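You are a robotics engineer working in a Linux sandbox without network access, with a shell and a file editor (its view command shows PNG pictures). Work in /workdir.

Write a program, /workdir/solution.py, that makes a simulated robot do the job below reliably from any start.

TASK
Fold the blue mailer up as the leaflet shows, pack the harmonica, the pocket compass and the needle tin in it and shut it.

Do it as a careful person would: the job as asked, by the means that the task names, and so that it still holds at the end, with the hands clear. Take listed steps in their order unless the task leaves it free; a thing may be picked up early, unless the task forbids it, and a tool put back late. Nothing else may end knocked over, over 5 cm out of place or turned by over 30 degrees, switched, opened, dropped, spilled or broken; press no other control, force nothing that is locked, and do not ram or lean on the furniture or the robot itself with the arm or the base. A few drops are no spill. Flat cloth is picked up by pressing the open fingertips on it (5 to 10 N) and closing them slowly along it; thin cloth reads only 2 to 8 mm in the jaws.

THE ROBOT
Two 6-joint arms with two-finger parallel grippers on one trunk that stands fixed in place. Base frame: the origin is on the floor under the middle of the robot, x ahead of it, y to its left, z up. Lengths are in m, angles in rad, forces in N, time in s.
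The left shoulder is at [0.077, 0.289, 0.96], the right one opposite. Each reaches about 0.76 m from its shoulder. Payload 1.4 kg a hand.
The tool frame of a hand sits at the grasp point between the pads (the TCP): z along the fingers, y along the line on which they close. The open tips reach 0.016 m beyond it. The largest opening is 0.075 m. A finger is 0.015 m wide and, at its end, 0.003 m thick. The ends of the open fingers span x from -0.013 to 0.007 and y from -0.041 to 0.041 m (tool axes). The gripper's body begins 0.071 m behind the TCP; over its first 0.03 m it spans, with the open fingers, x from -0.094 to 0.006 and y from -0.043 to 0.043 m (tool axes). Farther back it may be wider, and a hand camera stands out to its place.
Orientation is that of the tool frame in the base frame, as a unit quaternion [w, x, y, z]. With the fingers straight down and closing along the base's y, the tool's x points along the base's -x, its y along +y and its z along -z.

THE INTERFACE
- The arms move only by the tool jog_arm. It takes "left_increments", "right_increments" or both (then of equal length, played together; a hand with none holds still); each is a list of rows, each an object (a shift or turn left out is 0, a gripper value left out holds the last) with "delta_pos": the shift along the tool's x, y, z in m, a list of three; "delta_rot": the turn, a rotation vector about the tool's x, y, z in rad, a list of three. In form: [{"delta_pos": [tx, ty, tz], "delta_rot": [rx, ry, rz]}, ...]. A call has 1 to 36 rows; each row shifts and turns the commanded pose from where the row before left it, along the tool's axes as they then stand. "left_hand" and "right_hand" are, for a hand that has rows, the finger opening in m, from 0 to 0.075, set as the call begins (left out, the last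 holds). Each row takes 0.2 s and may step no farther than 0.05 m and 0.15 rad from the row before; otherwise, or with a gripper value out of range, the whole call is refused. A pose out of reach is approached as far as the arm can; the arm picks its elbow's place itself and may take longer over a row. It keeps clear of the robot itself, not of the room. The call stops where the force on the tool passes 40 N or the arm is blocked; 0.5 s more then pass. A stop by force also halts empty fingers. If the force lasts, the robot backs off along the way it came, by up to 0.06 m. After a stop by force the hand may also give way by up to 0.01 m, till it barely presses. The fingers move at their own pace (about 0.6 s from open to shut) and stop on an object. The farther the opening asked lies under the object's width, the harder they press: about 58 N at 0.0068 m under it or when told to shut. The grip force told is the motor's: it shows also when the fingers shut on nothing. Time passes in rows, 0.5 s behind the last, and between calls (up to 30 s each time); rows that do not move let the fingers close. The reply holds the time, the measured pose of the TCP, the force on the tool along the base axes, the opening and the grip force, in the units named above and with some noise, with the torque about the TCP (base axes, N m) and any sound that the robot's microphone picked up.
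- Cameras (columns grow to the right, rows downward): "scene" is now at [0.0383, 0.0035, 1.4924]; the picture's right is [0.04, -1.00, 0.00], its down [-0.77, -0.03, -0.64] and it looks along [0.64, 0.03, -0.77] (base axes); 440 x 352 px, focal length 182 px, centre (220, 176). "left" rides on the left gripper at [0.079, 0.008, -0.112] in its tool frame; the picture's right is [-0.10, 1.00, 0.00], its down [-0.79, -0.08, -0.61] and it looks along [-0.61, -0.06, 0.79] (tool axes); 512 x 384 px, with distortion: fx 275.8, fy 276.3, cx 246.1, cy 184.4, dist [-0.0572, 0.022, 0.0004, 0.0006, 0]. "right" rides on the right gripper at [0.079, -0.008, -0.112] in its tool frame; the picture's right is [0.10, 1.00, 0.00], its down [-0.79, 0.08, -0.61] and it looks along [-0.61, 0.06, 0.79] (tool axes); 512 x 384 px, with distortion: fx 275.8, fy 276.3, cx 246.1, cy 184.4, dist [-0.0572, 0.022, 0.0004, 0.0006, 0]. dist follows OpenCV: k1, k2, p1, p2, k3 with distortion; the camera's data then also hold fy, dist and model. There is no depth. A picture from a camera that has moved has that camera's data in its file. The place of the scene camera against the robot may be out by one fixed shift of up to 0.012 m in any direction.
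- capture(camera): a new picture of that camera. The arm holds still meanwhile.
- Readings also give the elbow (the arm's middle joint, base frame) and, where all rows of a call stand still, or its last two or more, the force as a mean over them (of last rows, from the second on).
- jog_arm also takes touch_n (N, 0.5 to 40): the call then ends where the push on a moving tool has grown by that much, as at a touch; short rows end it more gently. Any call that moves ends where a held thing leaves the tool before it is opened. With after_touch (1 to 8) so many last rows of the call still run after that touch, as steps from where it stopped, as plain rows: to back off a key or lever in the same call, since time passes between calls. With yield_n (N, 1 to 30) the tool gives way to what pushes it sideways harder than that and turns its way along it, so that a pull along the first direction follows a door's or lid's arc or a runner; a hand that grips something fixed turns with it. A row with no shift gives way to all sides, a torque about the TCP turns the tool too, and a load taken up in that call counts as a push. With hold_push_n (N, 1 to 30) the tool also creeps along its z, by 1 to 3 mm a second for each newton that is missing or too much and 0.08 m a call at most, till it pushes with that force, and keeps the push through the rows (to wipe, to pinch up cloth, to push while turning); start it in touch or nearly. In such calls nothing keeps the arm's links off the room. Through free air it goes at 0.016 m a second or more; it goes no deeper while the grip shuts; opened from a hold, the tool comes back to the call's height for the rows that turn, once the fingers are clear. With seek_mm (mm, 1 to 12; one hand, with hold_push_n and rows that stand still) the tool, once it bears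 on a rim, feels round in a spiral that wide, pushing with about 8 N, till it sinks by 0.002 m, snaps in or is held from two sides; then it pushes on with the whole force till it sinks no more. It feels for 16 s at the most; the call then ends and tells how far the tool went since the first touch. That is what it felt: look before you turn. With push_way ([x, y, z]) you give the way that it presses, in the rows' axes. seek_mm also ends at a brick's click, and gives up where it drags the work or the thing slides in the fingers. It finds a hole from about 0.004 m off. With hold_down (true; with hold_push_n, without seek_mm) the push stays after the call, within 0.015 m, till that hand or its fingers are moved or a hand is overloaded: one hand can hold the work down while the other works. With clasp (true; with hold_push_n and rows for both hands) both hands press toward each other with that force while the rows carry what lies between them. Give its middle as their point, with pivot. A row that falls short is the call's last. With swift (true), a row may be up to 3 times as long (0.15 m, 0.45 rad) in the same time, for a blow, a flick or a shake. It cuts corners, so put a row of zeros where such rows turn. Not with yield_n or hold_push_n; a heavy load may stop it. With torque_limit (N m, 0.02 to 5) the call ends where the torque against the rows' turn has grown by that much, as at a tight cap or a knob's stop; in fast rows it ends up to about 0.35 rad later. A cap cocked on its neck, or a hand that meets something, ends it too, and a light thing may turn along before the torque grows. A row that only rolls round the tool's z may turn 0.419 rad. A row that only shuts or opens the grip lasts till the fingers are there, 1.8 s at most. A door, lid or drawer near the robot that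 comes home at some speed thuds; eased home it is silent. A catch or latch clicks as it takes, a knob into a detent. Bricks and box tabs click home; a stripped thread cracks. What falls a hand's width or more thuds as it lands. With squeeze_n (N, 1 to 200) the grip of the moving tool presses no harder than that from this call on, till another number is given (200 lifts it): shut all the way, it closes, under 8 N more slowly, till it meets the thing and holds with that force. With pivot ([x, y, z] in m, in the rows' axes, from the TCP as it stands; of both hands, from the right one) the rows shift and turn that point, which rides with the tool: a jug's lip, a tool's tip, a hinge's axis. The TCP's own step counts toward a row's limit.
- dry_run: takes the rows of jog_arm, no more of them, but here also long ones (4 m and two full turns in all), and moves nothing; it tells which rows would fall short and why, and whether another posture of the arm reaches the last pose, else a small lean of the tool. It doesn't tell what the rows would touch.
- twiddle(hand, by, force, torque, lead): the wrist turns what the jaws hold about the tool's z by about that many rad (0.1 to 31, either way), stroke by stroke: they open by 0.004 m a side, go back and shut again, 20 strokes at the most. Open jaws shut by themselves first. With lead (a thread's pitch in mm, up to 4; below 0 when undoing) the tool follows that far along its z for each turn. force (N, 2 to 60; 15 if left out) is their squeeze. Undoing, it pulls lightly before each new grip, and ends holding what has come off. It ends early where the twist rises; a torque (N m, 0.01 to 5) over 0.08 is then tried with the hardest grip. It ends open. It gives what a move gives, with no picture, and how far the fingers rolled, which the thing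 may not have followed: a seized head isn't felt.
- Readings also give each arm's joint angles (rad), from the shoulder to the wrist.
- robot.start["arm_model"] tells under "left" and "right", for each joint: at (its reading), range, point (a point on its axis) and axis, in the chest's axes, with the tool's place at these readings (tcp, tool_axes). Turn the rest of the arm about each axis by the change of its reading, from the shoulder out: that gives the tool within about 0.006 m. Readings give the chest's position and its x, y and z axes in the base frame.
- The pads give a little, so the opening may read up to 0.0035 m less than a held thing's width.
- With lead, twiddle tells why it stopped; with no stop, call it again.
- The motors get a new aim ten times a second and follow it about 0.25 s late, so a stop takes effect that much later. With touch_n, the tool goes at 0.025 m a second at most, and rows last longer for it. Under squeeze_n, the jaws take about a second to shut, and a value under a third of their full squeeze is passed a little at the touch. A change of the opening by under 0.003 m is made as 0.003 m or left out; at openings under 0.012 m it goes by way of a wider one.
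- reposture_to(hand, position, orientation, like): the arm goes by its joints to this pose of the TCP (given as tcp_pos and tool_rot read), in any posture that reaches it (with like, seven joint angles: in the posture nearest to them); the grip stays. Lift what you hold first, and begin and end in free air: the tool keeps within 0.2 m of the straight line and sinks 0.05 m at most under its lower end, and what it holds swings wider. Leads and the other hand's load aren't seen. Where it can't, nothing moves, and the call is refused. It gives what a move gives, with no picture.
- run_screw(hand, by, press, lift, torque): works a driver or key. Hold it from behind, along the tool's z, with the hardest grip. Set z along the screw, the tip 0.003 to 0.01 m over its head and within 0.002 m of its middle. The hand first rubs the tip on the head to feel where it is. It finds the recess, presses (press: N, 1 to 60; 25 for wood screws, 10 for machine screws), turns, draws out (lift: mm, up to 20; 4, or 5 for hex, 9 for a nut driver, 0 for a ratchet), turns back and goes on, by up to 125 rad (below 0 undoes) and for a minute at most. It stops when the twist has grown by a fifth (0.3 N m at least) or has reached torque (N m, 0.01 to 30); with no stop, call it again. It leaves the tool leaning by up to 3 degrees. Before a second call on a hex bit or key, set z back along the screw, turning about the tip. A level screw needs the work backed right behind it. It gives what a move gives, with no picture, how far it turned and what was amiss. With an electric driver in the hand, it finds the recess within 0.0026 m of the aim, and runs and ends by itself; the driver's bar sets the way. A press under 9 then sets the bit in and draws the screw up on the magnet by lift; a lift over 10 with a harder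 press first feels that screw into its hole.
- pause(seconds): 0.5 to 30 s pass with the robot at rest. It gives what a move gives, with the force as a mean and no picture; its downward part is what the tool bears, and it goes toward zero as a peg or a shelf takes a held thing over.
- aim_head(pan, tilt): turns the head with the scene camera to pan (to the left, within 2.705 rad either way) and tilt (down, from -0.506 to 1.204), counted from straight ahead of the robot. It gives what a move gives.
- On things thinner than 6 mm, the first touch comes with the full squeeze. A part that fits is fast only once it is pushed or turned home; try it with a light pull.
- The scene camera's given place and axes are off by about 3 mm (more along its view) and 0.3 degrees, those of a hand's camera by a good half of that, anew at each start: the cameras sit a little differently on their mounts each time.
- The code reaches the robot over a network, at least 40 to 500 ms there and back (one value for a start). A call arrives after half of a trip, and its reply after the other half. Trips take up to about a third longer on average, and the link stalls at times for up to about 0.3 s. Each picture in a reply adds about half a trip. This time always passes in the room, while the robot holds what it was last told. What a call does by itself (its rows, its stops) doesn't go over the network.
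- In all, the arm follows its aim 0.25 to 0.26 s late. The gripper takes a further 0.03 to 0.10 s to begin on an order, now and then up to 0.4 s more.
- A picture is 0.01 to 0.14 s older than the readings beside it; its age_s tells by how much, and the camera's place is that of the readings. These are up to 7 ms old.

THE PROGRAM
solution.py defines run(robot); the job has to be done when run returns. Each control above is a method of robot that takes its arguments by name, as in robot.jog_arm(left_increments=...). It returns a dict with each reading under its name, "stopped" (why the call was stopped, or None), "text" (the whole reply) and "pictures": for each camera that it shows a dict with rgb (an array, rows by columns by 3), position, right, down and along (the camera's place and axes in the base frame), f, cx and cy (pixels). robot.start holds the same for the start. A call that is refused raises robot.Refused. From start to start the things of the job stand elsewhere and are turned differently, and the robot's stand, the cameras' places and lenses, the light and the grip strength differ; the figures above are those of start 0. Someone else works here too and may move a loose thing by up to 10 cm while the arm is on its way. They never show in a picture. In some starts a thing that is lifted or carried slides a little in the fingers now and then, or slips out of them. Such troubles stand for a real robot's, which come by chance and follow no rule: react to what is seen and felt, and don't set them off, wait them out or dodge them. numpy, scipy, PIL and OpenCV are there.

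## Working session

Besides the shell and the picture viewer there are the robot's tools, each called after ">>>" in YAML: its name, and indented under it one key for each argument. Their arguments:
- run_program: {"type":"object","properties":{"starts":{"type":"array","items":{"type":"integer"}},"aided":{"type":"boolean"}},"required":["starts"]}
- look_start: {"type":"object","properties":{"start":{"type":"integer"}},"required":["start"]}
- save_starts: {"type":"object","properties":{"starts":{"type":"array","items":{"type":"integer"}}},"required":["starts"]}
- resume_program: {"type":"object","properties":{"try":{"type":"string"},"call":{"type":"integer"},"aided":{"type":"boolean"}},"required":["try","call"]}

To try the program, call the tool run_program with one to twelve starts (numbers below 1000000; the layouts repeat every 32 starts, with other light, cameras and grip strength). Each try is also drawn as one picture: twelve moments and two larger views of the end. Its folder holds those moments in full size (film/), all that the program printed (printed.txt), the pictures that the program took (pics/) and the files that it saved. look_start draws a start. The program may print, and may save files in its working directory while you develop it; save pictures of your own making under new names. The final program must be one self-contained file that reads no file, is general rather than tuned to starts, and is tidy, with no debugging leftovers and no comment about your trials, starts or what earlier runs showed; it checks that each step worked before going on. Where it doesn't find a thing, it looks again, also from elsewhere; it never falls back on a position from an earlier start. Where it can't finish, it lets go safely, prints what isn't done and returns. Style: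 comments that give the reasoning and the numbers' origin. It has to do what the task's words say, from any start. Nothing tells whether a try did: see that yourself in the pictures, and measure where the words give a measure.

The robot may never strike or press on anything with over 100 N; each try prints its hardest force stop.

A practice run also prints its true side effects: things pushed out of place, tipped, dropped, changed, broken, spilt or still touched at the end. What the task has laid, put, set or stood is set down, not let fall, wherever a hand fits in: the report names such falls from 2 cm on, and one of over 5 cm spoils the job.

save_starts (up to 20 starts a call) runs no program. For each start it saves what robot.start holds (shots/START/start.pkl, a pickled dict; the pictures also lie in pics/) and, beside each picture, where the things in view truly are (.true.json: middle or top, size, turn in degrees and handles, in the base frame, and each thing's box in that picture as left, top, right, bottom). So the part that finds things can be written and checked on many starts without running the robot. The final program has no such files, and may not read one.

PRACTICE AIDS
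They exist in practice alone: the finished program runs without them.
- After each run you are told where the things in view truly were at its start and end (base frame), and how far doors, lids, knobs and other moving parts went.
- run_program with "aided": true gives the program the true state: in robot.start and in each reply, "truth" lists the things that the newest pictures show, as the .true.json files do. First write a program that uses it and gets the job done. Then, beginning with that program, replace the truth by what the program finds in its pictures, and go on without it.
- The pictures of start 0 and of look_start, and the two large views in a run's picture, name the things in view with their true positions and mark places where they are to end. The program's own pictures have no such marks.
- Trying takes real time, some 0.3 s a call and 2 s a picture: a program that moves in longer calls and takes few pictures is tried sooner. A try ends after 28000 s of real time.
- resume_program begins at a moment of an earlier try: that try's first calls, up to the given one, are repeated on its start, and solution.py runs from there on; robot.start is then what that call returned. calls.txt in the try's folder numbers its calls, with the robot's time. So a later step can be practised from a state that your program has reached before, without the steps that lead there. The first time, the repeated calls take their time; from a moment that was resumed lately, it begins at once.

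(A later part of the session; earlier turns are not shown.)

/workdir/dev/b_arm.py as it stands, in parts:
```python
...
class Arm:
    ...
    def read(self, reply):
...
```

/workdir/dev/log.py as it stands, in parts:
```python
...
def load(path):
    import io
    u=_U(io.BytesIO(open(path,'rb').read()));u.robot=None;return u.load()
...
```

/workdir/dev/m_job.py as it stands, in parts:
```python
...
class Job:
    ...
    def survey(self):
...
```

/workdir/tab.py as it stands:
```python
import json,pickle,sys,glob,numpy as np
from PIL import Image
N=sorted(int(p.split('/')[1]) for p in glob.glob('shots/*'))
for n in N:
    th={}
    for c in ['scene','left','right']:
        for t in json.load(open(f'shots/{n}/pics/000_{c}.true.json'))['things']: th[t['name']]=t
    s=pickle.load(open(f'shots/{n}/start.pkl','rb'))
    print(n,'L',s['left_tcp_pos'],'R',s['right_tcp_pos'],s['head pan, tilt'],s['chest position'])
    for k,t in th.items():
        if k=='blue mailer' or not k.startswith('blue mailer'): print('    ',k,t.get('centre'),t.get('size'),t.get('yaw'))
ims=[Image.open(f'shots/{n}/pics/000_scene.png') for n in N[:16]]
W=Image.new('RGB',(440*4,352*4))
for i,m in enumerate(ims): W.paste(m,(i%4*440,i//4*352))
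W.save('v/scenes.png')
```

```bash
cd /workdir && for e in 5 7 8 11 12 14 17 18 19 21 22 23; do echo "#### e$e"; cat dev/e$e.py; done; cat lib.py off.py plan.py mont.py fm.sh last.sh
```

```text
#### e5
def main(J):
    L,R=J.arms;B=J.body;name='tuck flap';N=('bw','l','tf')
    J.hold(R,(-20,0),force=21,brace=0,lean=40)
    J.pinch(L,name,(253,0),opening=0.024,least=36,pitch=22)
    box=J.box;_,spot,rot=J.held
    def st(b,T): 
        return b.point(spot,name),b.frame(name)[0]@rot,b.way((T,0,0),'lid'),[b.way(UP,'lid'),np.r_[0,0,0,b.way((0,1,0))]]
    chain=('back wall','lid',name)
    e=J.steer(L,(0,0,14),[st(b,1) for b in between(box,chain,(0,0,36),(15,8,14),(80,8,7),step=4)],watch=watcher(J,L,N,3))
    J.robot.pause(seconds=5)
    J.steer(L,(0,0,14),[st(b,0) for b in between(box,chain,(80,8,7),(45,2,17),step=4)],extra=e)
    J.let_go(L);J.look(None);cheat(J,L);stat(J)
    checkpoint(J,'chain')
    box=J.box;name='back wall';tip=(3,0,14)
    def st(a):
        b=box.folded({name:a});n=b.way(UP,name)
        return b.point((104,0,-2),name),J.hand(L,90-np.clip(a-45,33,80),10),n*np.clip((a-box.folds[name])/4,0,5),np.eye(3)
    p,rot,_,_=st(box.folds[name]-28)
    B.follow(Way(L,tip).to(p+box.way((0.2,0,0.1)),rot).to(p+box.way((0.13,0,0.0)),speed=0.02).to(p,speed=0.01),openings={L:0})
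    B.settle(L,within=2*MM)
    e=J.steer(L,tip,[st(a) for a in np.arange(box.folds[name]-25,150,4)],watch=watcher(J,L,N,2))
    J.look(None);J.robot.pause(seconds=10)
    J.steer(L,tip,[st(a) for a in np.arange(148,80,-5)],extra=e)
    J.look(None);cheat(J,L);stat(J)
    checkpoint(J,'back')
#### e7
def main(J):
    L,R=J.arms;B=J.body;N=('fw','bw','l','lfe','lbe');box=J.box
    B.follow(Way(L).by(np.array([-0.03,0.08,0.1])),Way(R).by(np.array([0,-0.1,0.0])))
    B.follow(Way(L,(0,0,14)).swing(box.point((200,170,150)),J.hand(L,10,15)).to(box.point((0,165,130)),J.hand(L,2,25)))
    J.hold(L,(15,70),force=18,brace=2,lean=2,pitch=28,via=box.way((-0.012,0.05,0.1)))
    cheat(J,L);stat(J)
    J.tilt_up(R,'front wall',(-99,-22),146,seconds=15,watch=watcher(J,R,N,3))
    cheat(J,R);stat(J)
    B.follow(Way(L,L.tip/MM).by(-L.lag()[:3]*(1,1,0),push=np.zeros(3),rows=3).by(box.way((-0.01,0.02,0.11)),speed=0.015))
    cheat(J,None,L);stat(J)
    checkpoint(J,'front')
#### e8
def main(J):
    L,R=J.arms;B=J.body
    J.look(L);J.box=tmailer(J.box);stat(J)
    B.follow(Way(R).by(np.array([0,-0.1,0.1])))
    J.aside(R)
    J.pinch_front(L);cheat(J,L);stat(J);show(L,'pinched',J.box)
    J.move_to(L,Mailer(0.42,0.05,0));cheat(J,None,L);stat(J);show(L,'turned',J.box)
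    J.press_down(L,12);cheat(J,None,L);stat(J);show(L,'pressed',J.box)
    checkpoint(J,'turned')
    J.box=tmailer(J.box)
    J.push_ear(R,'right front ear',watch=watcher(J,R,('fw','bw','rfe','rbe'),3));cheat(J,R);stat(J)
    J.push_ear(R,'right back ear',watch=watcher(J,R,('fw','bw','rfe','rbe'),3));cheat(J,R,None);stat(J)
    checkpoint(J,'ears')
#### e11
def main(J):
    L,R=J.arms;B=J.body
    J.look(L);J.box=tmailer(J.box)
    N=('fw','bw','rfe','rbe')
    J.push_ear(R,'right front ear',140);cheat(J,R);stat(J)
    J.push_ear(R,'right back ear',138,watch=watcher(J,R,N,3));cheat(J,R,None);stat(J)
    J.let_go(L);J.aside(L);cheat(J,None);stat(J)
    J.pinch_front(R);J.press_down(R,12);cheat(J,R);stat(J)
    N=('fw','bw','lfe','lbe')
    J.push_ear(L,'left front ear',140);cheat(J,L);stat(J)
    J.push_ear(L,'left back ear',138,watch=watcher(J,L,N,3));cheat(J,L,None);stat(J)
    J.let_go(R);J.aside(R);cheat(J,None);stat(J)
    checkpoint(J,'ears')
    J.pinch_ear(L);J.press_down(L,12);cheat(J,L,None);stat(J)
    checkpoint(J,'held')
#### e12
def main(J):
    L,R=J.arms;B=J.body;N=('fw','bw','rfe','rbe','row','rwt','riw')
    J.roll_box(L,5);J.look(None);print(ang(*N));show(L,'rolled',J.box)
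    def down():
        J.look(R);print('under',ang(*N))
        J.roll_box(L,0);J.press_down(L,12);J.look(R);print('down',ang(*N))
    J.tilt_up(R,'right outer wall',(0,-203),88,pitch=15,seconds=5,height=0.006,under_way=down)
    cheat(J,R);stat(J);J.box=tmailer(J.box)
    checkpoint(J,'outer')
    J.roll_in(R,watch=watcher(J,R,N,2))
    checkpoint(J,'squeezed')
    B.rest(R,rows=3,opening=0.03);B.follow(Way(R).by(np.array([-0.04,0,0.08]),speed=0.012))
    cheat(J,R,None);stat(J)
    checkpoint(J,'side')
#### e14
def main(J):
    L,R=J.arms;B=J.body;N=('fw','bw','row','rwt','riw')
    print(J.roll_in(R,watch=watcher(J,R,N,6)))
    J.let_go(L);B.follow(Way(L).by(np.array([-0.03,0.08,0.06])));cheat(J,L,None);stat(J)
    J.box=tmailer(J.box)
    J.pinch_side(R)
    J.move_to(R,Mailer(0.42,0.0,0));cheat(J,None);stat(J)
    checkpoint(J,'one')
    N=('fw','bw','low','lwt','liw')
    J.roll_box(R,5)
    def down():
        J.roll_box(R,0);J.press_down(R,12)
    J.tilt_up(L,'left outer wall',(0,203),88,pitch=15,seconds=0,height=0.006,under_way=down)
    cheat(J,L);stat(J);J.box=tmailer(J.box)
    print(J.roll_in(L,watch=watcher(J,L,N,6)))
    cheat(J,L,None);stat(J)
    checkpoint(J,'two')
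#### e17
def pick(J,arm,name,width,rot):
    B=J.body;t=ROBOT.truth[name];p=np.array([*t['centre'][:2],TABLE+0.010]);tip=(-1,0,10)
    J.travel(arm,p+0.06*UP,rot,tip,min(0.075,width*MM+0.025));B.follow(Way(arm,tip).to(p+0.025*UP,speed=0.015))
    B.settle(arm,within=1.5*MM);B.follow(Way(arm,tip).to(p,speed=0.006));B.settle(arm,within=1.5*MM,rounds=2)
    B.rest(arm,rows=5,opening=0,squeeze_n=25);print(name,'gap',arm.gap*1e3,arm.grip)
    B.follow(Way(arm,tip).by(0.13*UP,speed=0.015))
def place(J,arm,u,v,rot,width,w=14):
    B=J.body;box=J.box;tip=(-1,0,10)
    J.travel(arm,box.point((u-25,v,125)),rot,tip);B.follow(Way(arm,tip).to(box.point((u,v,80)),speed=0.012))
    B.settle(arm,within=1.5*MM);B.follow(Way(arm,tip).to(box.point((u,v,w+8)),speed=0.008));B.settle(arm,within=1.5*MM,rounds=2)
    B.follow(Way(arm,tip).to(box.point((u,v,w)),speed=0.004));print('gap',arm.gap*1e3)
    B.rest(arm,rows=3,opening=arm.gap+0.010)
    B.follow(Way(arm,tip).to(box.point((u-3,v,45)),speed=0.008).to(box.point((u-25,v,125)),speed=0.012))
def where(J):
    for n in('harmonica','pocket compass','needle tin'):
        t=ROBOT.truth[n];print(n,J.box.local(np.array(t['centre'])),t['yaw']-J.box.yaw,t['tilt'])
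def main(J):
    L,R=J.arms;B=J.body
    B.follow(Way(R,(2,0,15)).by(-R.lag()[:3],push=np.zeros(3),rows=3))
    B.rest(R,rows=2,opening=0.03);w=Way(R);B.follow(w.by(-0.1*w.rot[:,2]))
    J.aside(L,R);J.look(None);J.box=tmailer(J.box);stat(J);where(J)
    Z=rot_z(J.box.yaw)
    pick(J,R,'harmonica',27,rot_z(14)@rot_y(-12)@DOWN)
    place(J,R,23,0,Z@rot_y(-19)@rot_x(12)@rot_z(90)@DOWN,27,17);J.look(R);where(J)
    pick(J,R,'pocket compass',48,rot_z(-29)@rot_y(-22)@DOWN)
    place(J,R,-18,-26,Z@rot_y(-22)@DOWN,48);J.look(R);where(J)
    J.aside(R)
    pick(J,L,'needle tin',36,rot_z(5)@rot_y(-22)@DOWN)
    place(J,L,-18,30,Z@rot_y(-22)@DOWN,36);J.look(L);J.aside(L);J.look(None);where(J);stat(J)
    J.box=tmailer(J.box)
    checkpoint(J,'packed')
#### e18
def push_wing(J,arm,angle=145,seconds=12,watch=None):
    name=arm.hand+' lid wing'
    box, body, tip, panel = J.box, J.body, (1, 0, 11), PANELS[name]
    spot=172,119*arm.side,-4
    def station(fold):
        bent = box.folded({name: fold})
        rot = J.hand(arm, 52, 27)
        normal = bent.way(UP, name)
        return bent.point(spot, name), rot, normal * np.clip(fold / 12, 0, 1.3), [normal, bent.way(panel.outward, name)]
    start, rot = station(-20)[:2]
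    outward = box.way(panel.outward)
    J.travel(arm,start+0.04*outward+0.03*UP,rot,tip,0)
    body.follow(Way(arm,tip).to(start,speed=0.012))
    body.settle(arm, within=2 * MM, rounds=2)
    extra = J.steer(arm, tip, [station(fold) for fold in np.r_[np.arange(-14, angle, 6), [angle] * 6]], (5, 2.5), watch=watch)
    J.robot.pause(seconds=seconds)
    J.steer(arm, tip, [station(fold) for fold in np.arange(angle, 75, -7)], (5, 2.5), extra=extra)
    body.follow(Way(arm, tip).to(station(60)[0], push=np.zeros(6), speed=0.008).by(0.05 * outward + 0.03 * UP, speed=0.012))
def main(J):
    L,R=J.arms;B=J.body
    N=('bw','l','tf','llw','rlw')
    J.pinch_front(R);J.press_down(R,12)
    push_wing(J,L,watch=watcher(J,L,N,2));cheat(J,L,None);stat(J)
    J.let_go(R);J.aside(R);J.look(None);J.box=tmailer(J.box)
    J.aside(L)
    J.pinch_front(L);J.press_down(L,12);cheat(J,L,None);stat(J)
    push_wing(J,R,watch=watcher(J,R,N,2));cheat(J,R,None);stat(J)
    checkpoint(J,'wings')
    J.aside(R);J.press_down(L,0)
    J.move_to(L,Mailer(0.42,0.0,90));J.let_go(L);J.aside(L);cheat(J,None);stat(J)
    J.box=tmailer(J.box)
    checkpoint(J,'C')
#### e19
def main(J):
    L,R=J.arms;B=J.body;box=J.box;name='tuck flap';chain=('lid',name)
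    N=('bw','l','tf','llw','rlw')
    tip=(4,0,15);p=box.point((54,0,45));rot=J.hand(L,52,10)
    J.travel(L,p+box.way((0.03,0,0.02)),rot,tip,0);B.follow(Way(L,tip).to(p+box.way((0.006,0,0)),speed=0.008));B.settle(L)
    B.follow(Way(L,tip).to(p,speed=0.003));B.settle(L,rounds=2)
    tip=(0,-7,2);rot=J.hand(R,75,10)
    def edge(b):
        t=b.folds[name];f=min(6,0.1/(0.057*S(t)))*min(1,(t-box.folds[name])/10)
        return b.point((271.2,0,0),name),rot,-f*UP,[-UP,box.way((1,0,0))]
    p=edge(box)[0]
    J.travel(R,p+0.03*UP,rot,tip,0);B.settle(R,within=2*MM);B.follow(Way(R,tip).to(p,speed=0.005))
    e=J.steer(R,tip,[edge(b) for b in between(box,chain,(0,16),(4,88),step=4)],(6,3),watch=watcher(J,R,N,2,L))
    checkpoint(J,'tuck')
    tip=(3,-1,15)
    def face(b,r=43):
        n=b.way(UP,name);a=b.way((1,0,0),name)
        return b.point((214.1+r,0,0),name),J.hand(R,np.interp(b.folds['lid'],(0,20),(70,55)),10),2.2*n+0.3*a,[n,a]
    e=J.steer(R,tip,[face(b) for b in between(box,chain,(4,88),(20,88),(70,86),step=3)],(5,2),watch=watcher(J,R,N,2))
    J.robot.pause(seconds=12);J.look(None)
    checkpoint(J,'over')
    e=J.steer(R,tip,[face(b) for b in between(box,chain,(70,86),(48,88),(48,112),(62,110),step=3)],(5,2),extra=e,watch=watcher(J,R,N,1))
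    checkpoint(J,'in')
    B.follow(Way(R,tip).by(box.way((-0.04,0,0.02)),push=np.zeros(3),speed=0.005));cheat(J,R,None);stat(J)
    checkpoint(J,'entered')
#### e21
def steer2(J,tracks,extras,watch=None,chunk=2):
    n=len(next(iter(tracks.values()))[1])
    for first in range(0,n,chunk):
        ways=[]
        for arm,(tip,st,most) in tracks.items():
            way=Way(arm,tip);ways.append(way)
            for point,rot,push,w in st[first:first+chunk]:
                push=six(push)+extras[arm]@[six(x) for x in w]
                way.to(point+FLEX*push[:3],rot,push=push)
        J.body.follow(*ways)
        if watch: watch(first)
        for arm,(tip,st,most) in tracks.items():
            extras[arm]=np.clip(extras[arm]+0.8*arm.lacking(*st[min(first+chunk,n)-1][3]),-np.array(most),most)
def main(J):
    L,R=J.arms;B=J.body;box=J.box;name='tuck flap';chain=('lid',name)
    N=('bw','l','tf')
    tip=(3,-1,15)
    def face(b,r=38):
        n=b.way(UP,name);a=b.way((1,0,0),name)
        return b.point((214.1+r,0,0),name),J.hand(R,np.interp(b.folds['lid'],(0,20),(70,55)),10),2.6*n,[n,a]
    gap=60;ltip=(4,-gap/2-1,15)
    def cup(b):
        low=b.point((54,0,48));s=np.arange(30,80.);p=b.point(np.c_[114.4+s,0*s,0*s-1],'lid')
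        p=p[np.abs(np.linalg.norm(p-low,axis=1)-(gap+2)*MM).argmin()];d=box.local(p)-box.local(low)
        n=b.way(UP,'lid')
        return p,J.hand(L,np.arctan2(d[2],-d[0])/DEG,8),1.5*n,[n,b.way((1,0,0),'lid')]
    B.follow(Way(L).by(box.way((0.04,0,0.02))))
    e=J.steer(R,tip,[face(b) for b in between(box,chain,(4,88),(20,90),(30,92),step=3)],(5,2),watch=watcher(J,R,N,4))
    p,rot,_,_=cup(box.folded({'lid':30}))
    B.follow(Way(L,ltip).to(p-0.025*rot[:,2],rot,speed=0.015),openings={L:gap*MM});B.settle(L,within=2*MM)
    B.follow(Way(L,ltip).to(p,speed=0.005));J.look(L);print(ang(*N))
    S_=between(box,chain,(30,92),(50,116),(64,114),step=3)
    ex={R:e,L:np.zeros(2)}
    def w(i):
        J.look(R);print(ang(*N),[(box.local(a.pose(tip=a.tip)[0])[::2].round(),(box.frame()[0].T@a.push[:3])[::2]) for a in(L,R)])
    steer2(J,{R:(tip,[face(b) for b in S_],(5,2)),L:(ltip,[cup(b) for b in S_],(5,2))},ex,w)
    checkpoint(J,'in')
    B.follow(Way(R,tip).by(box.way((-0.04,0,0.02)),push=np.zeros(3),speed=0.005));w(0)
    steer2(J,{L:(ltip,[cup(b) for b in between(box,chain,(64,100),(80,92),step=3)],(8,2))},ex,w)
    B.follow(Way(L,ltip).by(box.way((0.03,0,0.05)),push=np.zeros(3),speed=0.005));w(0)
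    cheat(J,R,None);stat(J)
    checkpoint(J,'entered')
    p=box.point((-35,0,66));rot=J.hand(R,30,10)
    J.travel(R,p+0.05*UP,rot,tip);B.follow(Way(R,tip).to(p,speed=0.004).to(push=-8*UP,rows=4));w(0);J.robot.pause(seconds=10)
    B.follow(Way(R,tip).by(0.05*UP,push=np.zeros(3),speed=0.005));w(0);J.robot.pause(seconds=30);w(0)
    J.aside(L,R);J.look(None)
#### e22
def main(J):
    L,R=J.arms;B=J.body;name='tuck flap';chain=('lid',name)
    N=('bw','l','tf');tip=(3,-1,15)
    J.look(R);box=J.box=tmailer(J.box)
    def w(i):
        J.look(R);print(ang(*N),[(box.local(a.pose(tip=a.tip)[0])[::2].round(),(box.frame()[0].T@a.push[:3])[::2]) for a in(R,)])
    B.follow(Way(R,tip).by(box.way((-0.03,0,0.02)),push=np.zeros(3),speed=0.005).to(box.point((-60,0,140)),speed=0.01));w(0)
    def top(a):
        b=box.folded({'lid':a});n=b.way(UP,'lid')
        return b.point((200,0,0),'lid'),J.hand(R,40,10),2*n,[n,b.way((1,0,0),'lid')]
    B.follow(Way(R,tip).to(top(48)[0],top(48)[1],speed=0.01));w(0)
    e=J.steer(R,tip,[top(a) for a in np.arange(50,70,2)],(6,2),watch=w)
    B.follow(Way(L,L.tip/MM).by(box.way((0.05,0,0.05)),push=np.zeros(3),speed=0.008));w(0)
    e=J.steer(R,tip,[top(a) for a in np.r_[np.arange(70,92,2),92,92,92]],(8,2),extra=e,watch=w)
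    checkpoint(J,'down')
    J.robot.pause(seconds=15);w(0)
    B.follow(Way(R,tip).by(0.06*UP,push=np.zeros(3),speed=0.004));w(0);J.robot.pause(seconds=10);w(0);J.robot.pause(seconds=30);w(0)
    J.aside(L,R);J.look(None)
#### e23
def main(J):
    views=J.survey();B=J.body;stat(J);more=[]
    for a in J.arms:
        for x,y,z,p in((0.30,0.30,1.0,0),(0.42,0.27,1.0,12),(0.34,0.36,0.92,5)):
            J.travel(a,np.array([x,y*a.side,z]),rot_y(-p)@DOWN);B.settle(a,within=3*MM,rounds=1);more.append(J.look(a))
    J.aside(*J.arms)
    for n,t in list(ROBOT.truth.items()):
        if n in('harmonica','pocket compass','needle tin'):
            a=J.left if t['centre'][1]>0 else J.right;p=np.array(t['centre']);rot=J.outreach(a,p)
            try:
                J.travel(a,p+0.10*UP-0.02*rot[:,0],rot);B.settle(a,within=3*MM,rounds=1);more.append(J.look(a));more[-1].tag=n
            except Trouble as e: print(e)
    keep('survey',dict(views=views,more=more,truth=ROBOT.truth,box=J.box))
import glob
_src=''.join(open(f).read() for f in sorted(glob.glob('/workdir/dev/[a-w]_*.py')))+open('/workdir/dev/x_util.py').read()+open('/workdir/dev/log.py').read()
exec(compile(_src,'lib','exec'))
exec(open('/workdir/lib.py').read())
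import pickle
START=pickle.load(open('/workdir/shots/24/start.pkl','rb'))
class FR: start=START
J=Job(FR());L,R=J.arms
def marg(arm,pos,rot,tip=(0,0,14)):
    q,miss=arm.chain.posture(pos-rot@np.array(tip)*MM,rot)
    if miss>2*MM: return -miss/MM,q
    return np.minimum(q-arm.chain.low,arm.chain.high-q).min()/DEG,q
exec(open('/workdir/off.py').read())
import itertools
def ori(arm,box,lean=0,pitch=0,spin=0,yaw=0):
    return rot_z(box.yaw)@rot_z(-yaw*arm.side)@rot_x(-lean*arm.side)@rot_y(-pitch)@rot_z(-spin*arm.side)@DOWN
def room(balls,box,names=PANELS):
    out={}
    for name in names:
        local=box.local(balls[:,:3],name);o=PANELS[name].outline[:,:2];a=o;b=np.roll(o,-1,0);p=local[:,None,:2]
        t=np.clip(((p-a)*(b-a)).sum(2)/((b-a)**2).sum(1),0,1);d=np.linalg.norm(p-a-t[...,None]*(b-a),axis=2).min(1)
        cr=(b-a)[:,0]*(p-a)[...,1]-(b-a)[:,1]*(p-a)[...,0]
        ins=((a[:,1]>p[...,1])!=(b[:,1]>p[...,1]))&((cr>0)==(b[:,1]>a[:,1]))
        d[ins.sum(1)%2==1]=0
        out[name]=np.hypot(d,np.maximum(np.abs(local[:,2]-1.5)-1.5,0))-balls[:,3]/MM
    return out
TIPB=[0,1,16,17]
def check(arm,box,pos,rot,tip,opening,work=(),other=None,tipb=TIPB):
    """clearances in mm"""
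    m,q=marg(arm,pos,rot,tip)
    b=arm.balls(q,opening*MM);r=room(b,box);out={}
    for n,g in r.items():
        g=g.copy()
        if n in work: g[tipb]=99
        out[short(n)]=g.min()
    t=(b[:,2]-b[:,3]-TABLE)/MM;t[tipb]=99
    out['table']=t.min();out['joint']=m
    if other is not None: out['other']=room_between(b,other)/MM
    return out
def worst(outs,k=4):
    w={n:min(o[n] for o in outs) for n in outs[0]}
    return ' '.join('%s=%.0f'%(n,w[n]) for n in sorted(w,key=w.get)[:k])
import sys
from PIL import Image, ImageDraw
import os
out=sys.argv[1]; cols=int(sys.argv[2]); sc=float(sys.argv[3]); fs=sys.argv[4:]
ims=[]
for f in fs:
    m=Image.open(f).convert('RGB')
    if ('left' in f or 'right' in f) and 'pics' in f: m=m.rotate(180)
    m=m.resize((int(m.width*sc),int(m.height*sc)),Image.LANCZOS)
    ImageDraw.Draw(m).text((3,3),os.path.basename(f),fill=(255,255,0))
    ims.append(m)
w=max(m.width for m in ims);h=max(m.height for m in ims)
W=Image.new('RGB',(w*cols,h*((len(ims)+cols-1)//cols)))
for i,m in enumerate(ims): W.paste(m,(i%cols*w,i//cols*h))
W.save(out)
#!/bin/bash
# usage: fm.sh cols scale indices... : montage of the last run's film frames
cd /workdir; d=$(ls -d runs/* | sort -V | tail -1); c=$1; s=$2; shift 2; f=(); all=($(ls $d/film/*)); for i in "$@"; do f+=(${all[$i]}); done; python3 mont.py v/a.png $c $s ${f[@]}
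#!/bin/bash
# usage: last.sh [first] [last] [cols] [scale]
cd /workdir; d=$(ls -d runs/* | sort -V | tail -1); echo $d; python3 mont.py v/a.png ${3:-4} ${4:-0.9} $(ls $d/pics/*png | sed -n ${1:-4},${2:-40}p)
```

```bash
cd /workdir && cat > look58.py <<'EOF'
exec(open('lib.py').read())
import sys
s=sys.argv[1]
D=load('runs/058_start%s/survey.pk'%s)
ims=[D['views'][0].rgb]+[v.rgb[::-1,::-1] for v in D['more']]
ims=[cv2.resize(np.ascontiguousarray(i),(512,384)) for i in ims]
while len(ims)%4: ims.append(ims[0]*0)
W=np.vstack([np.hstack(ims[i:i+4]) for i in range(0,len(ims),4)])
cv2.imwrite('v/a.png',W[:,:,::-1])
for n,t in D['truth'].items():
    if 'now' not in t: print(n,{k:v for k,v in t.items() if k not in('name',)})
EOF
python3 look58.py 13; python3 tab.py | cut -c1-200 | head -40
```

```text
blue mailer {'centre': [0.469, 0.072, 0.741], 'size': [0.176, 0.103, 0.003], 'yaw': -18.0, 'tilt': 0, 'foot_top_z': [0.74, 0.743]}
harmonica {'centre': [0.422, -0.323, 0.748], 'size': [0.1, 0.027, 0.017], 'yaw': 170.0, 'tilt': 0, 'foot_top_z': [0.74, 0.757]}
blue mailer inside {'top': [0.47, 0.076, 0.743], 'size': [0.132, 0.076], 'yaw': -18.0}
pocket compass {'centre': [0.459, -0.174, 0.748], 'size': [0.048, 0.054, 0.016], 'yaw': 68.0, 'tilt': 0, 'foot_top_z': [0.74, 0.756]}
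needle tin {'centre': [0.533, 0.516, 0.748], 'size': [0.048, 0.036, 0.016], 'yaw': 133.0, 'tilt': 0, 'foot_top_z': [0.74, 0.756]}
copper shield can {'centre': [0.405, -0.47, 0.773], 'size': [0.049, 0.049, 0.066], 'yaw': -90.0, 'tilt': 0, 'foot_top_z': [0.74, 0.806]}
silvered amplifier tube {'centre': [0.593, -0.449, 0.79], 'size': [0.038, 0.038, 0.09], 'yaw': -90.0, 'tilt': 0, 'foot_top_z': [0.745, 0.835]}
amber detector tube {'centre': [0.527, -0.548, 0.79], 'size': [0.038, 0.038, 0.09], 'yaw': -90.0, 'tilt': 0, 'foot_top_z': [0.745, 0.835]}
tube holder {'centre': [0.56, -0.515, 0.748], 'size': [0.19, 0.12, 0.017], 'yaw': -90.0, 'tilt': 0, 'foot_top_z': [0.74, 0.757]}
0 L [0.3217, 0.0921, 0.95] R [0.2503, -0.4761, 1.0179] [0.042, 0.88] [0.0001, -0.0001, 0.9601]
     blue mailer [0.397, 0.024, 0.741] [0.176, 0.103, 0.003] -75.0
     harmonica [0.457, -0.278, 0.748] [0.1, 0.027, 0.017] -58.0
     pocket compass [0.553, -0.219, 0.748] [0.048, 0.054, 0.016] 12.0
     needle tin [0.441, 0.24, 0.748] [0.048, 0.036, 0.016] -14.0
     copper shield can [0.405, -0.57, 0.773] [0.049, 0.049, 0.066] -90.0
1 L [0.2879, 0.1691, 1.0206] R [0.319, -0.0922, 0.9512] [0.161, 1.107] [-0.0, 0.0001, 0.9599]
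     blue mailer [0.46, 0.112, 0.741] [0.176, 0.103, 0.003] -35.0
     harmonica [0.298, -0.165, 0.748] [0.1, 0.027, 0.017] -158.0
     pocket compass [0.421, -0.272, 0.748] [0.048, 0.054, 0.016] 25.0
     needle tin [0.307, 0.453, 0.748] [0.048, 0.036, 0.016] 146.0
2 L [0.3409, 0.2009, 0.9511] R [0.3672, -0.4579, 0.9519] [0.136, 1.03] [-0.0002, 0.0, 0.9601]
     blue mailer [0.453, 0.195, 0.741] [0.176, 0.103, 0.003] -161.0
     harmonica [0.585, -0.193, 0.748] [0.1, 0.027, 0.017] -74.0
     pocket compass [0.447, -0.135, 0.748] [0.048, 0.054, 0.016] 41.0
     needle tin [0.533, 0.422, 0.748] [0.048, 0.036, 0.016] 115.0
     copper shield can [0.355, -0.61, 0.773] [0.049, 0.049, 0.066] -90.0
     silvered amplifier tube [0.543, -0.499, 0.79] [0.038, 0.038, 0.09] -90.0
     amber detector tube [0.477, -0.598, 0.79] [0.038, 0.038, 0.09] -90.0
3 L [0.3449, 0.1934, 0.9726] R [0.2553, -0.0904, 1.0103] [0.11, 1.068] [0.0001, 0.0001, 0.96]
     blue mailer [0.475, 0.105, 0.741] [0.176, 0.103, 0.003] -94.0
     harmonica [0.5, -0.221, 0.748] [0.1, 0.027, 0.017] -31.0
     pocket compass [0.356, -0.31, 0.748] [0.048, 0.054, 0.016] 62.0
     needle tin [0.379, 0.451, 0.748] [0.048, 0.036, 0.016] 154.0
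4 L [0.3222, 0.0901, 0.9501] R [0.3254, -0.2605, 0.9498] [-0.082, 1.093] [0.0001, 0.0001, 0.96]
     blue mailer [0.323, -0.031, 0.741] [0.176, 0.103, 0.003] -105.0
     harmonica [0.415, -0.311, 0.748] [0.1, 0.027, 0.017] -53.0
     pocket compass [0.562, -0.34, 0.748] [0.048, 0.054, 0.016] -72.0
     needle tin [0.265, 0.284, 0.748] [0.048, 0.036, 0.016] 21.0
5 L [0.3071, 0.1319, 0.952] R [0.2923, -0.1613, 1.0096] [0.126, 1.061] [-0.0001, -0.0001, 0.9602]
     blue mailer [0.454, -0.012, 0.741] [0.176, 0.103, 0.003] -37.0
     harmonica [0.422, -0.254, 0.748] [0.1, 0.027, 0.017] 62.0
     pocket compass [0.555, -0.207, 0.748] [0.048, 0.054, 0.016] -112.0
     needle tin [0.378, 0.35, 0.748] [0.048, 0.036, 0.016] 15.0
6 L [0.3221, 0.0795, 0.9532] R [0.334, -0.2084, 0.9507] [-0.094, 1.047] [-0.0001, 0.0001, 0.9599]
     blue mailer [0.488, -0.032, 0.741] [0.176, 0.103, 0.003] -156.0
     harmonica [0.371, -0.204, 0.748] [0.1, 0.027, 0.017] 18.0
     pocket compass [0.561, -0.352, 0.748] [0.048, 0.054, 0.016] -64.0
     needle tin [0.396, 0.155, 0.748] [0.048, 0.036, 0.016] -142.0
7 L [0.318, 0.094, 0.9509] R [0.3187, -0.2319, 0.9497] [-0.19, 1.066] [0.0001, 0.0001, 0.9602]
```

View /workdir/v/a.png

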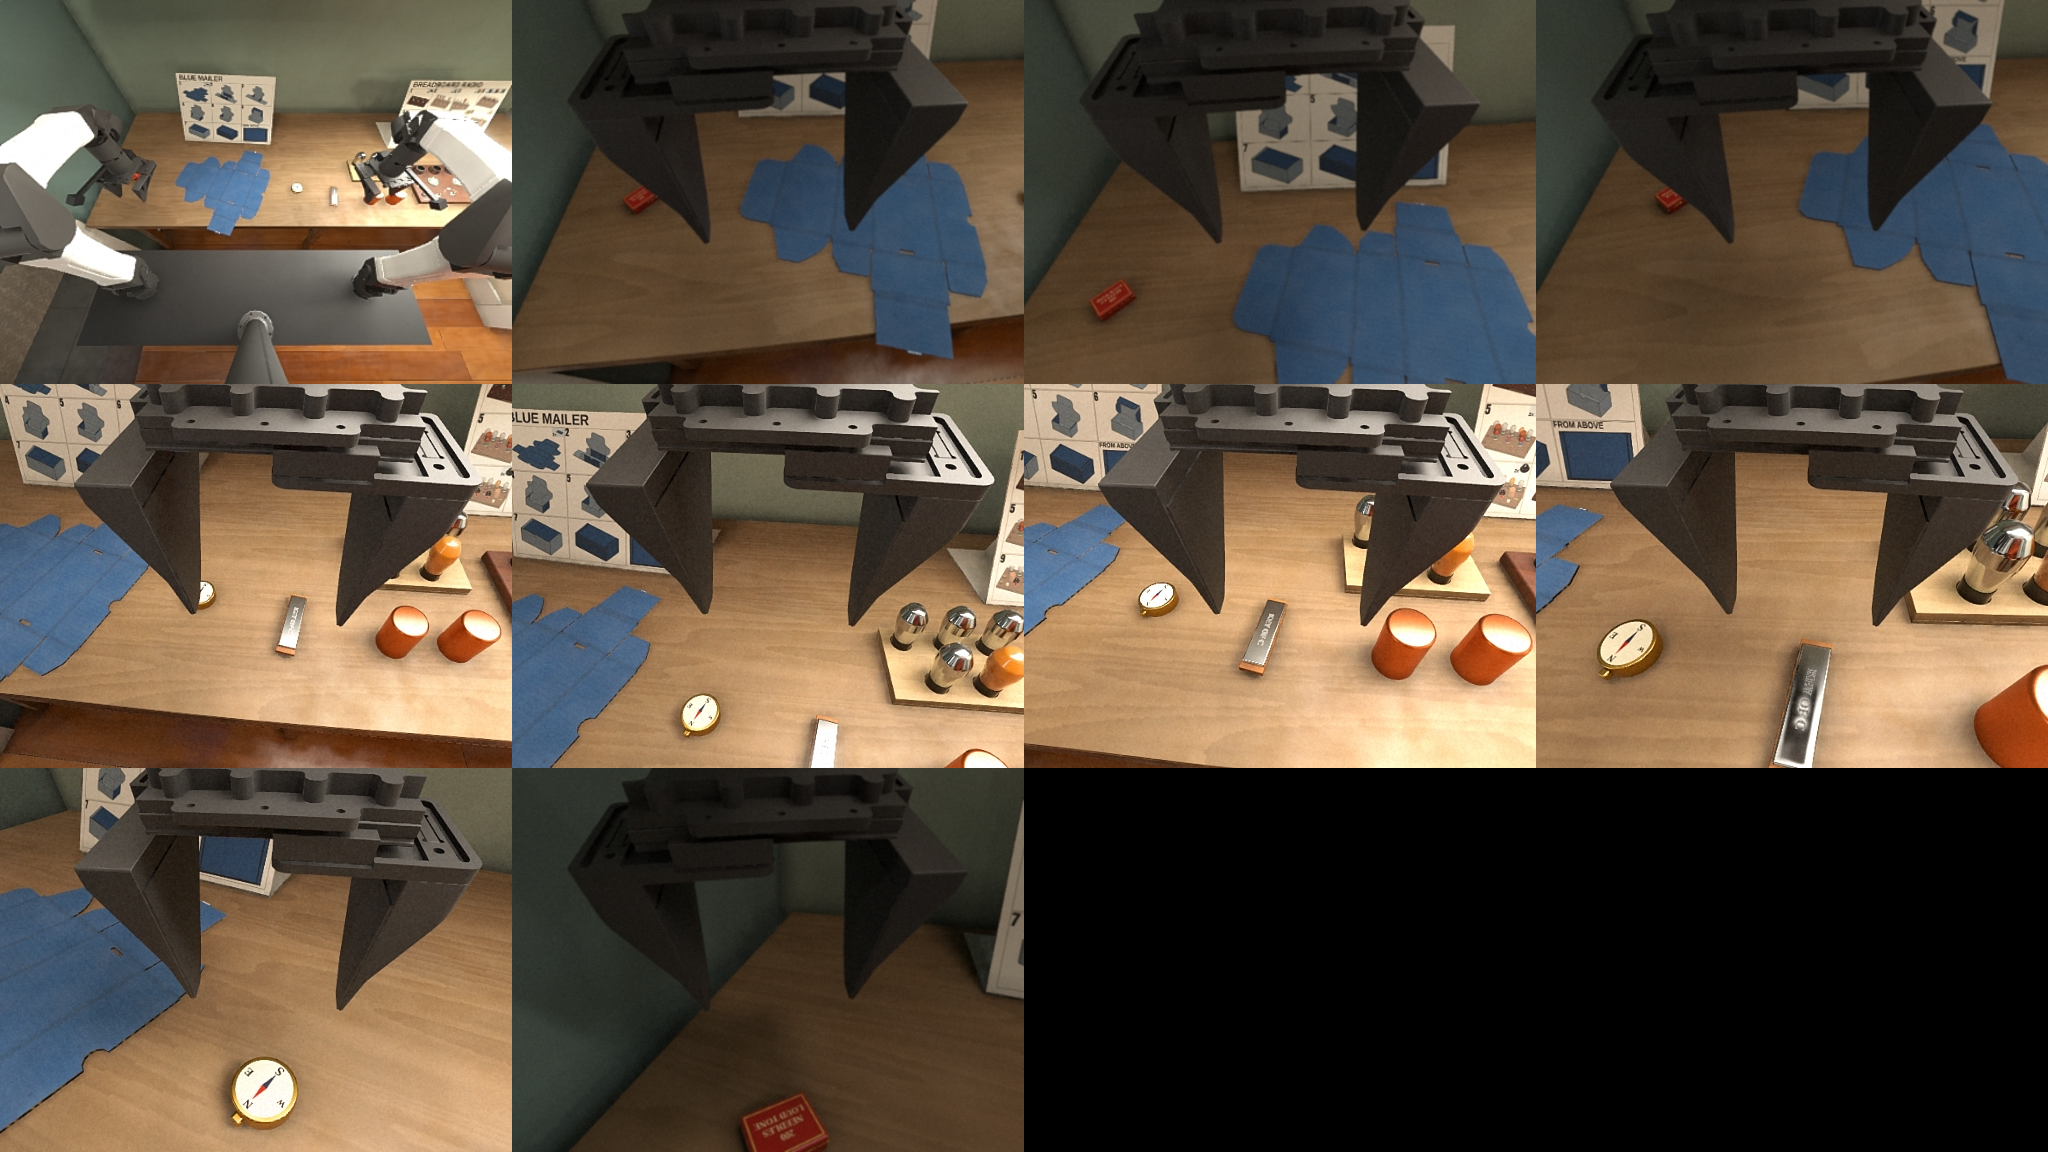

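```bash
cd /workdir && cat > look58.py <<'EOF'
exec(open('lib.py').read())
import sys
ims=[]
for s in (25,23,16,21,2):
    D=load('runs/058_start%s/survey.pk'%s)
    M=D['more']
    for v in [M[1],M[3],M[4],M[5]]: ims.append(cv2.resize(np.ascontiguousarray(v.rgb[::-1,::-1]),(480,360)))
W=np.vstack([np.hstack(ims[i:i+4]) for i in range(0,len(ims),4)])
cv2.imwrite('v/a.png',W[:,:,::-1])
EOF
python3 look58.py
```

```text
(no output)
```

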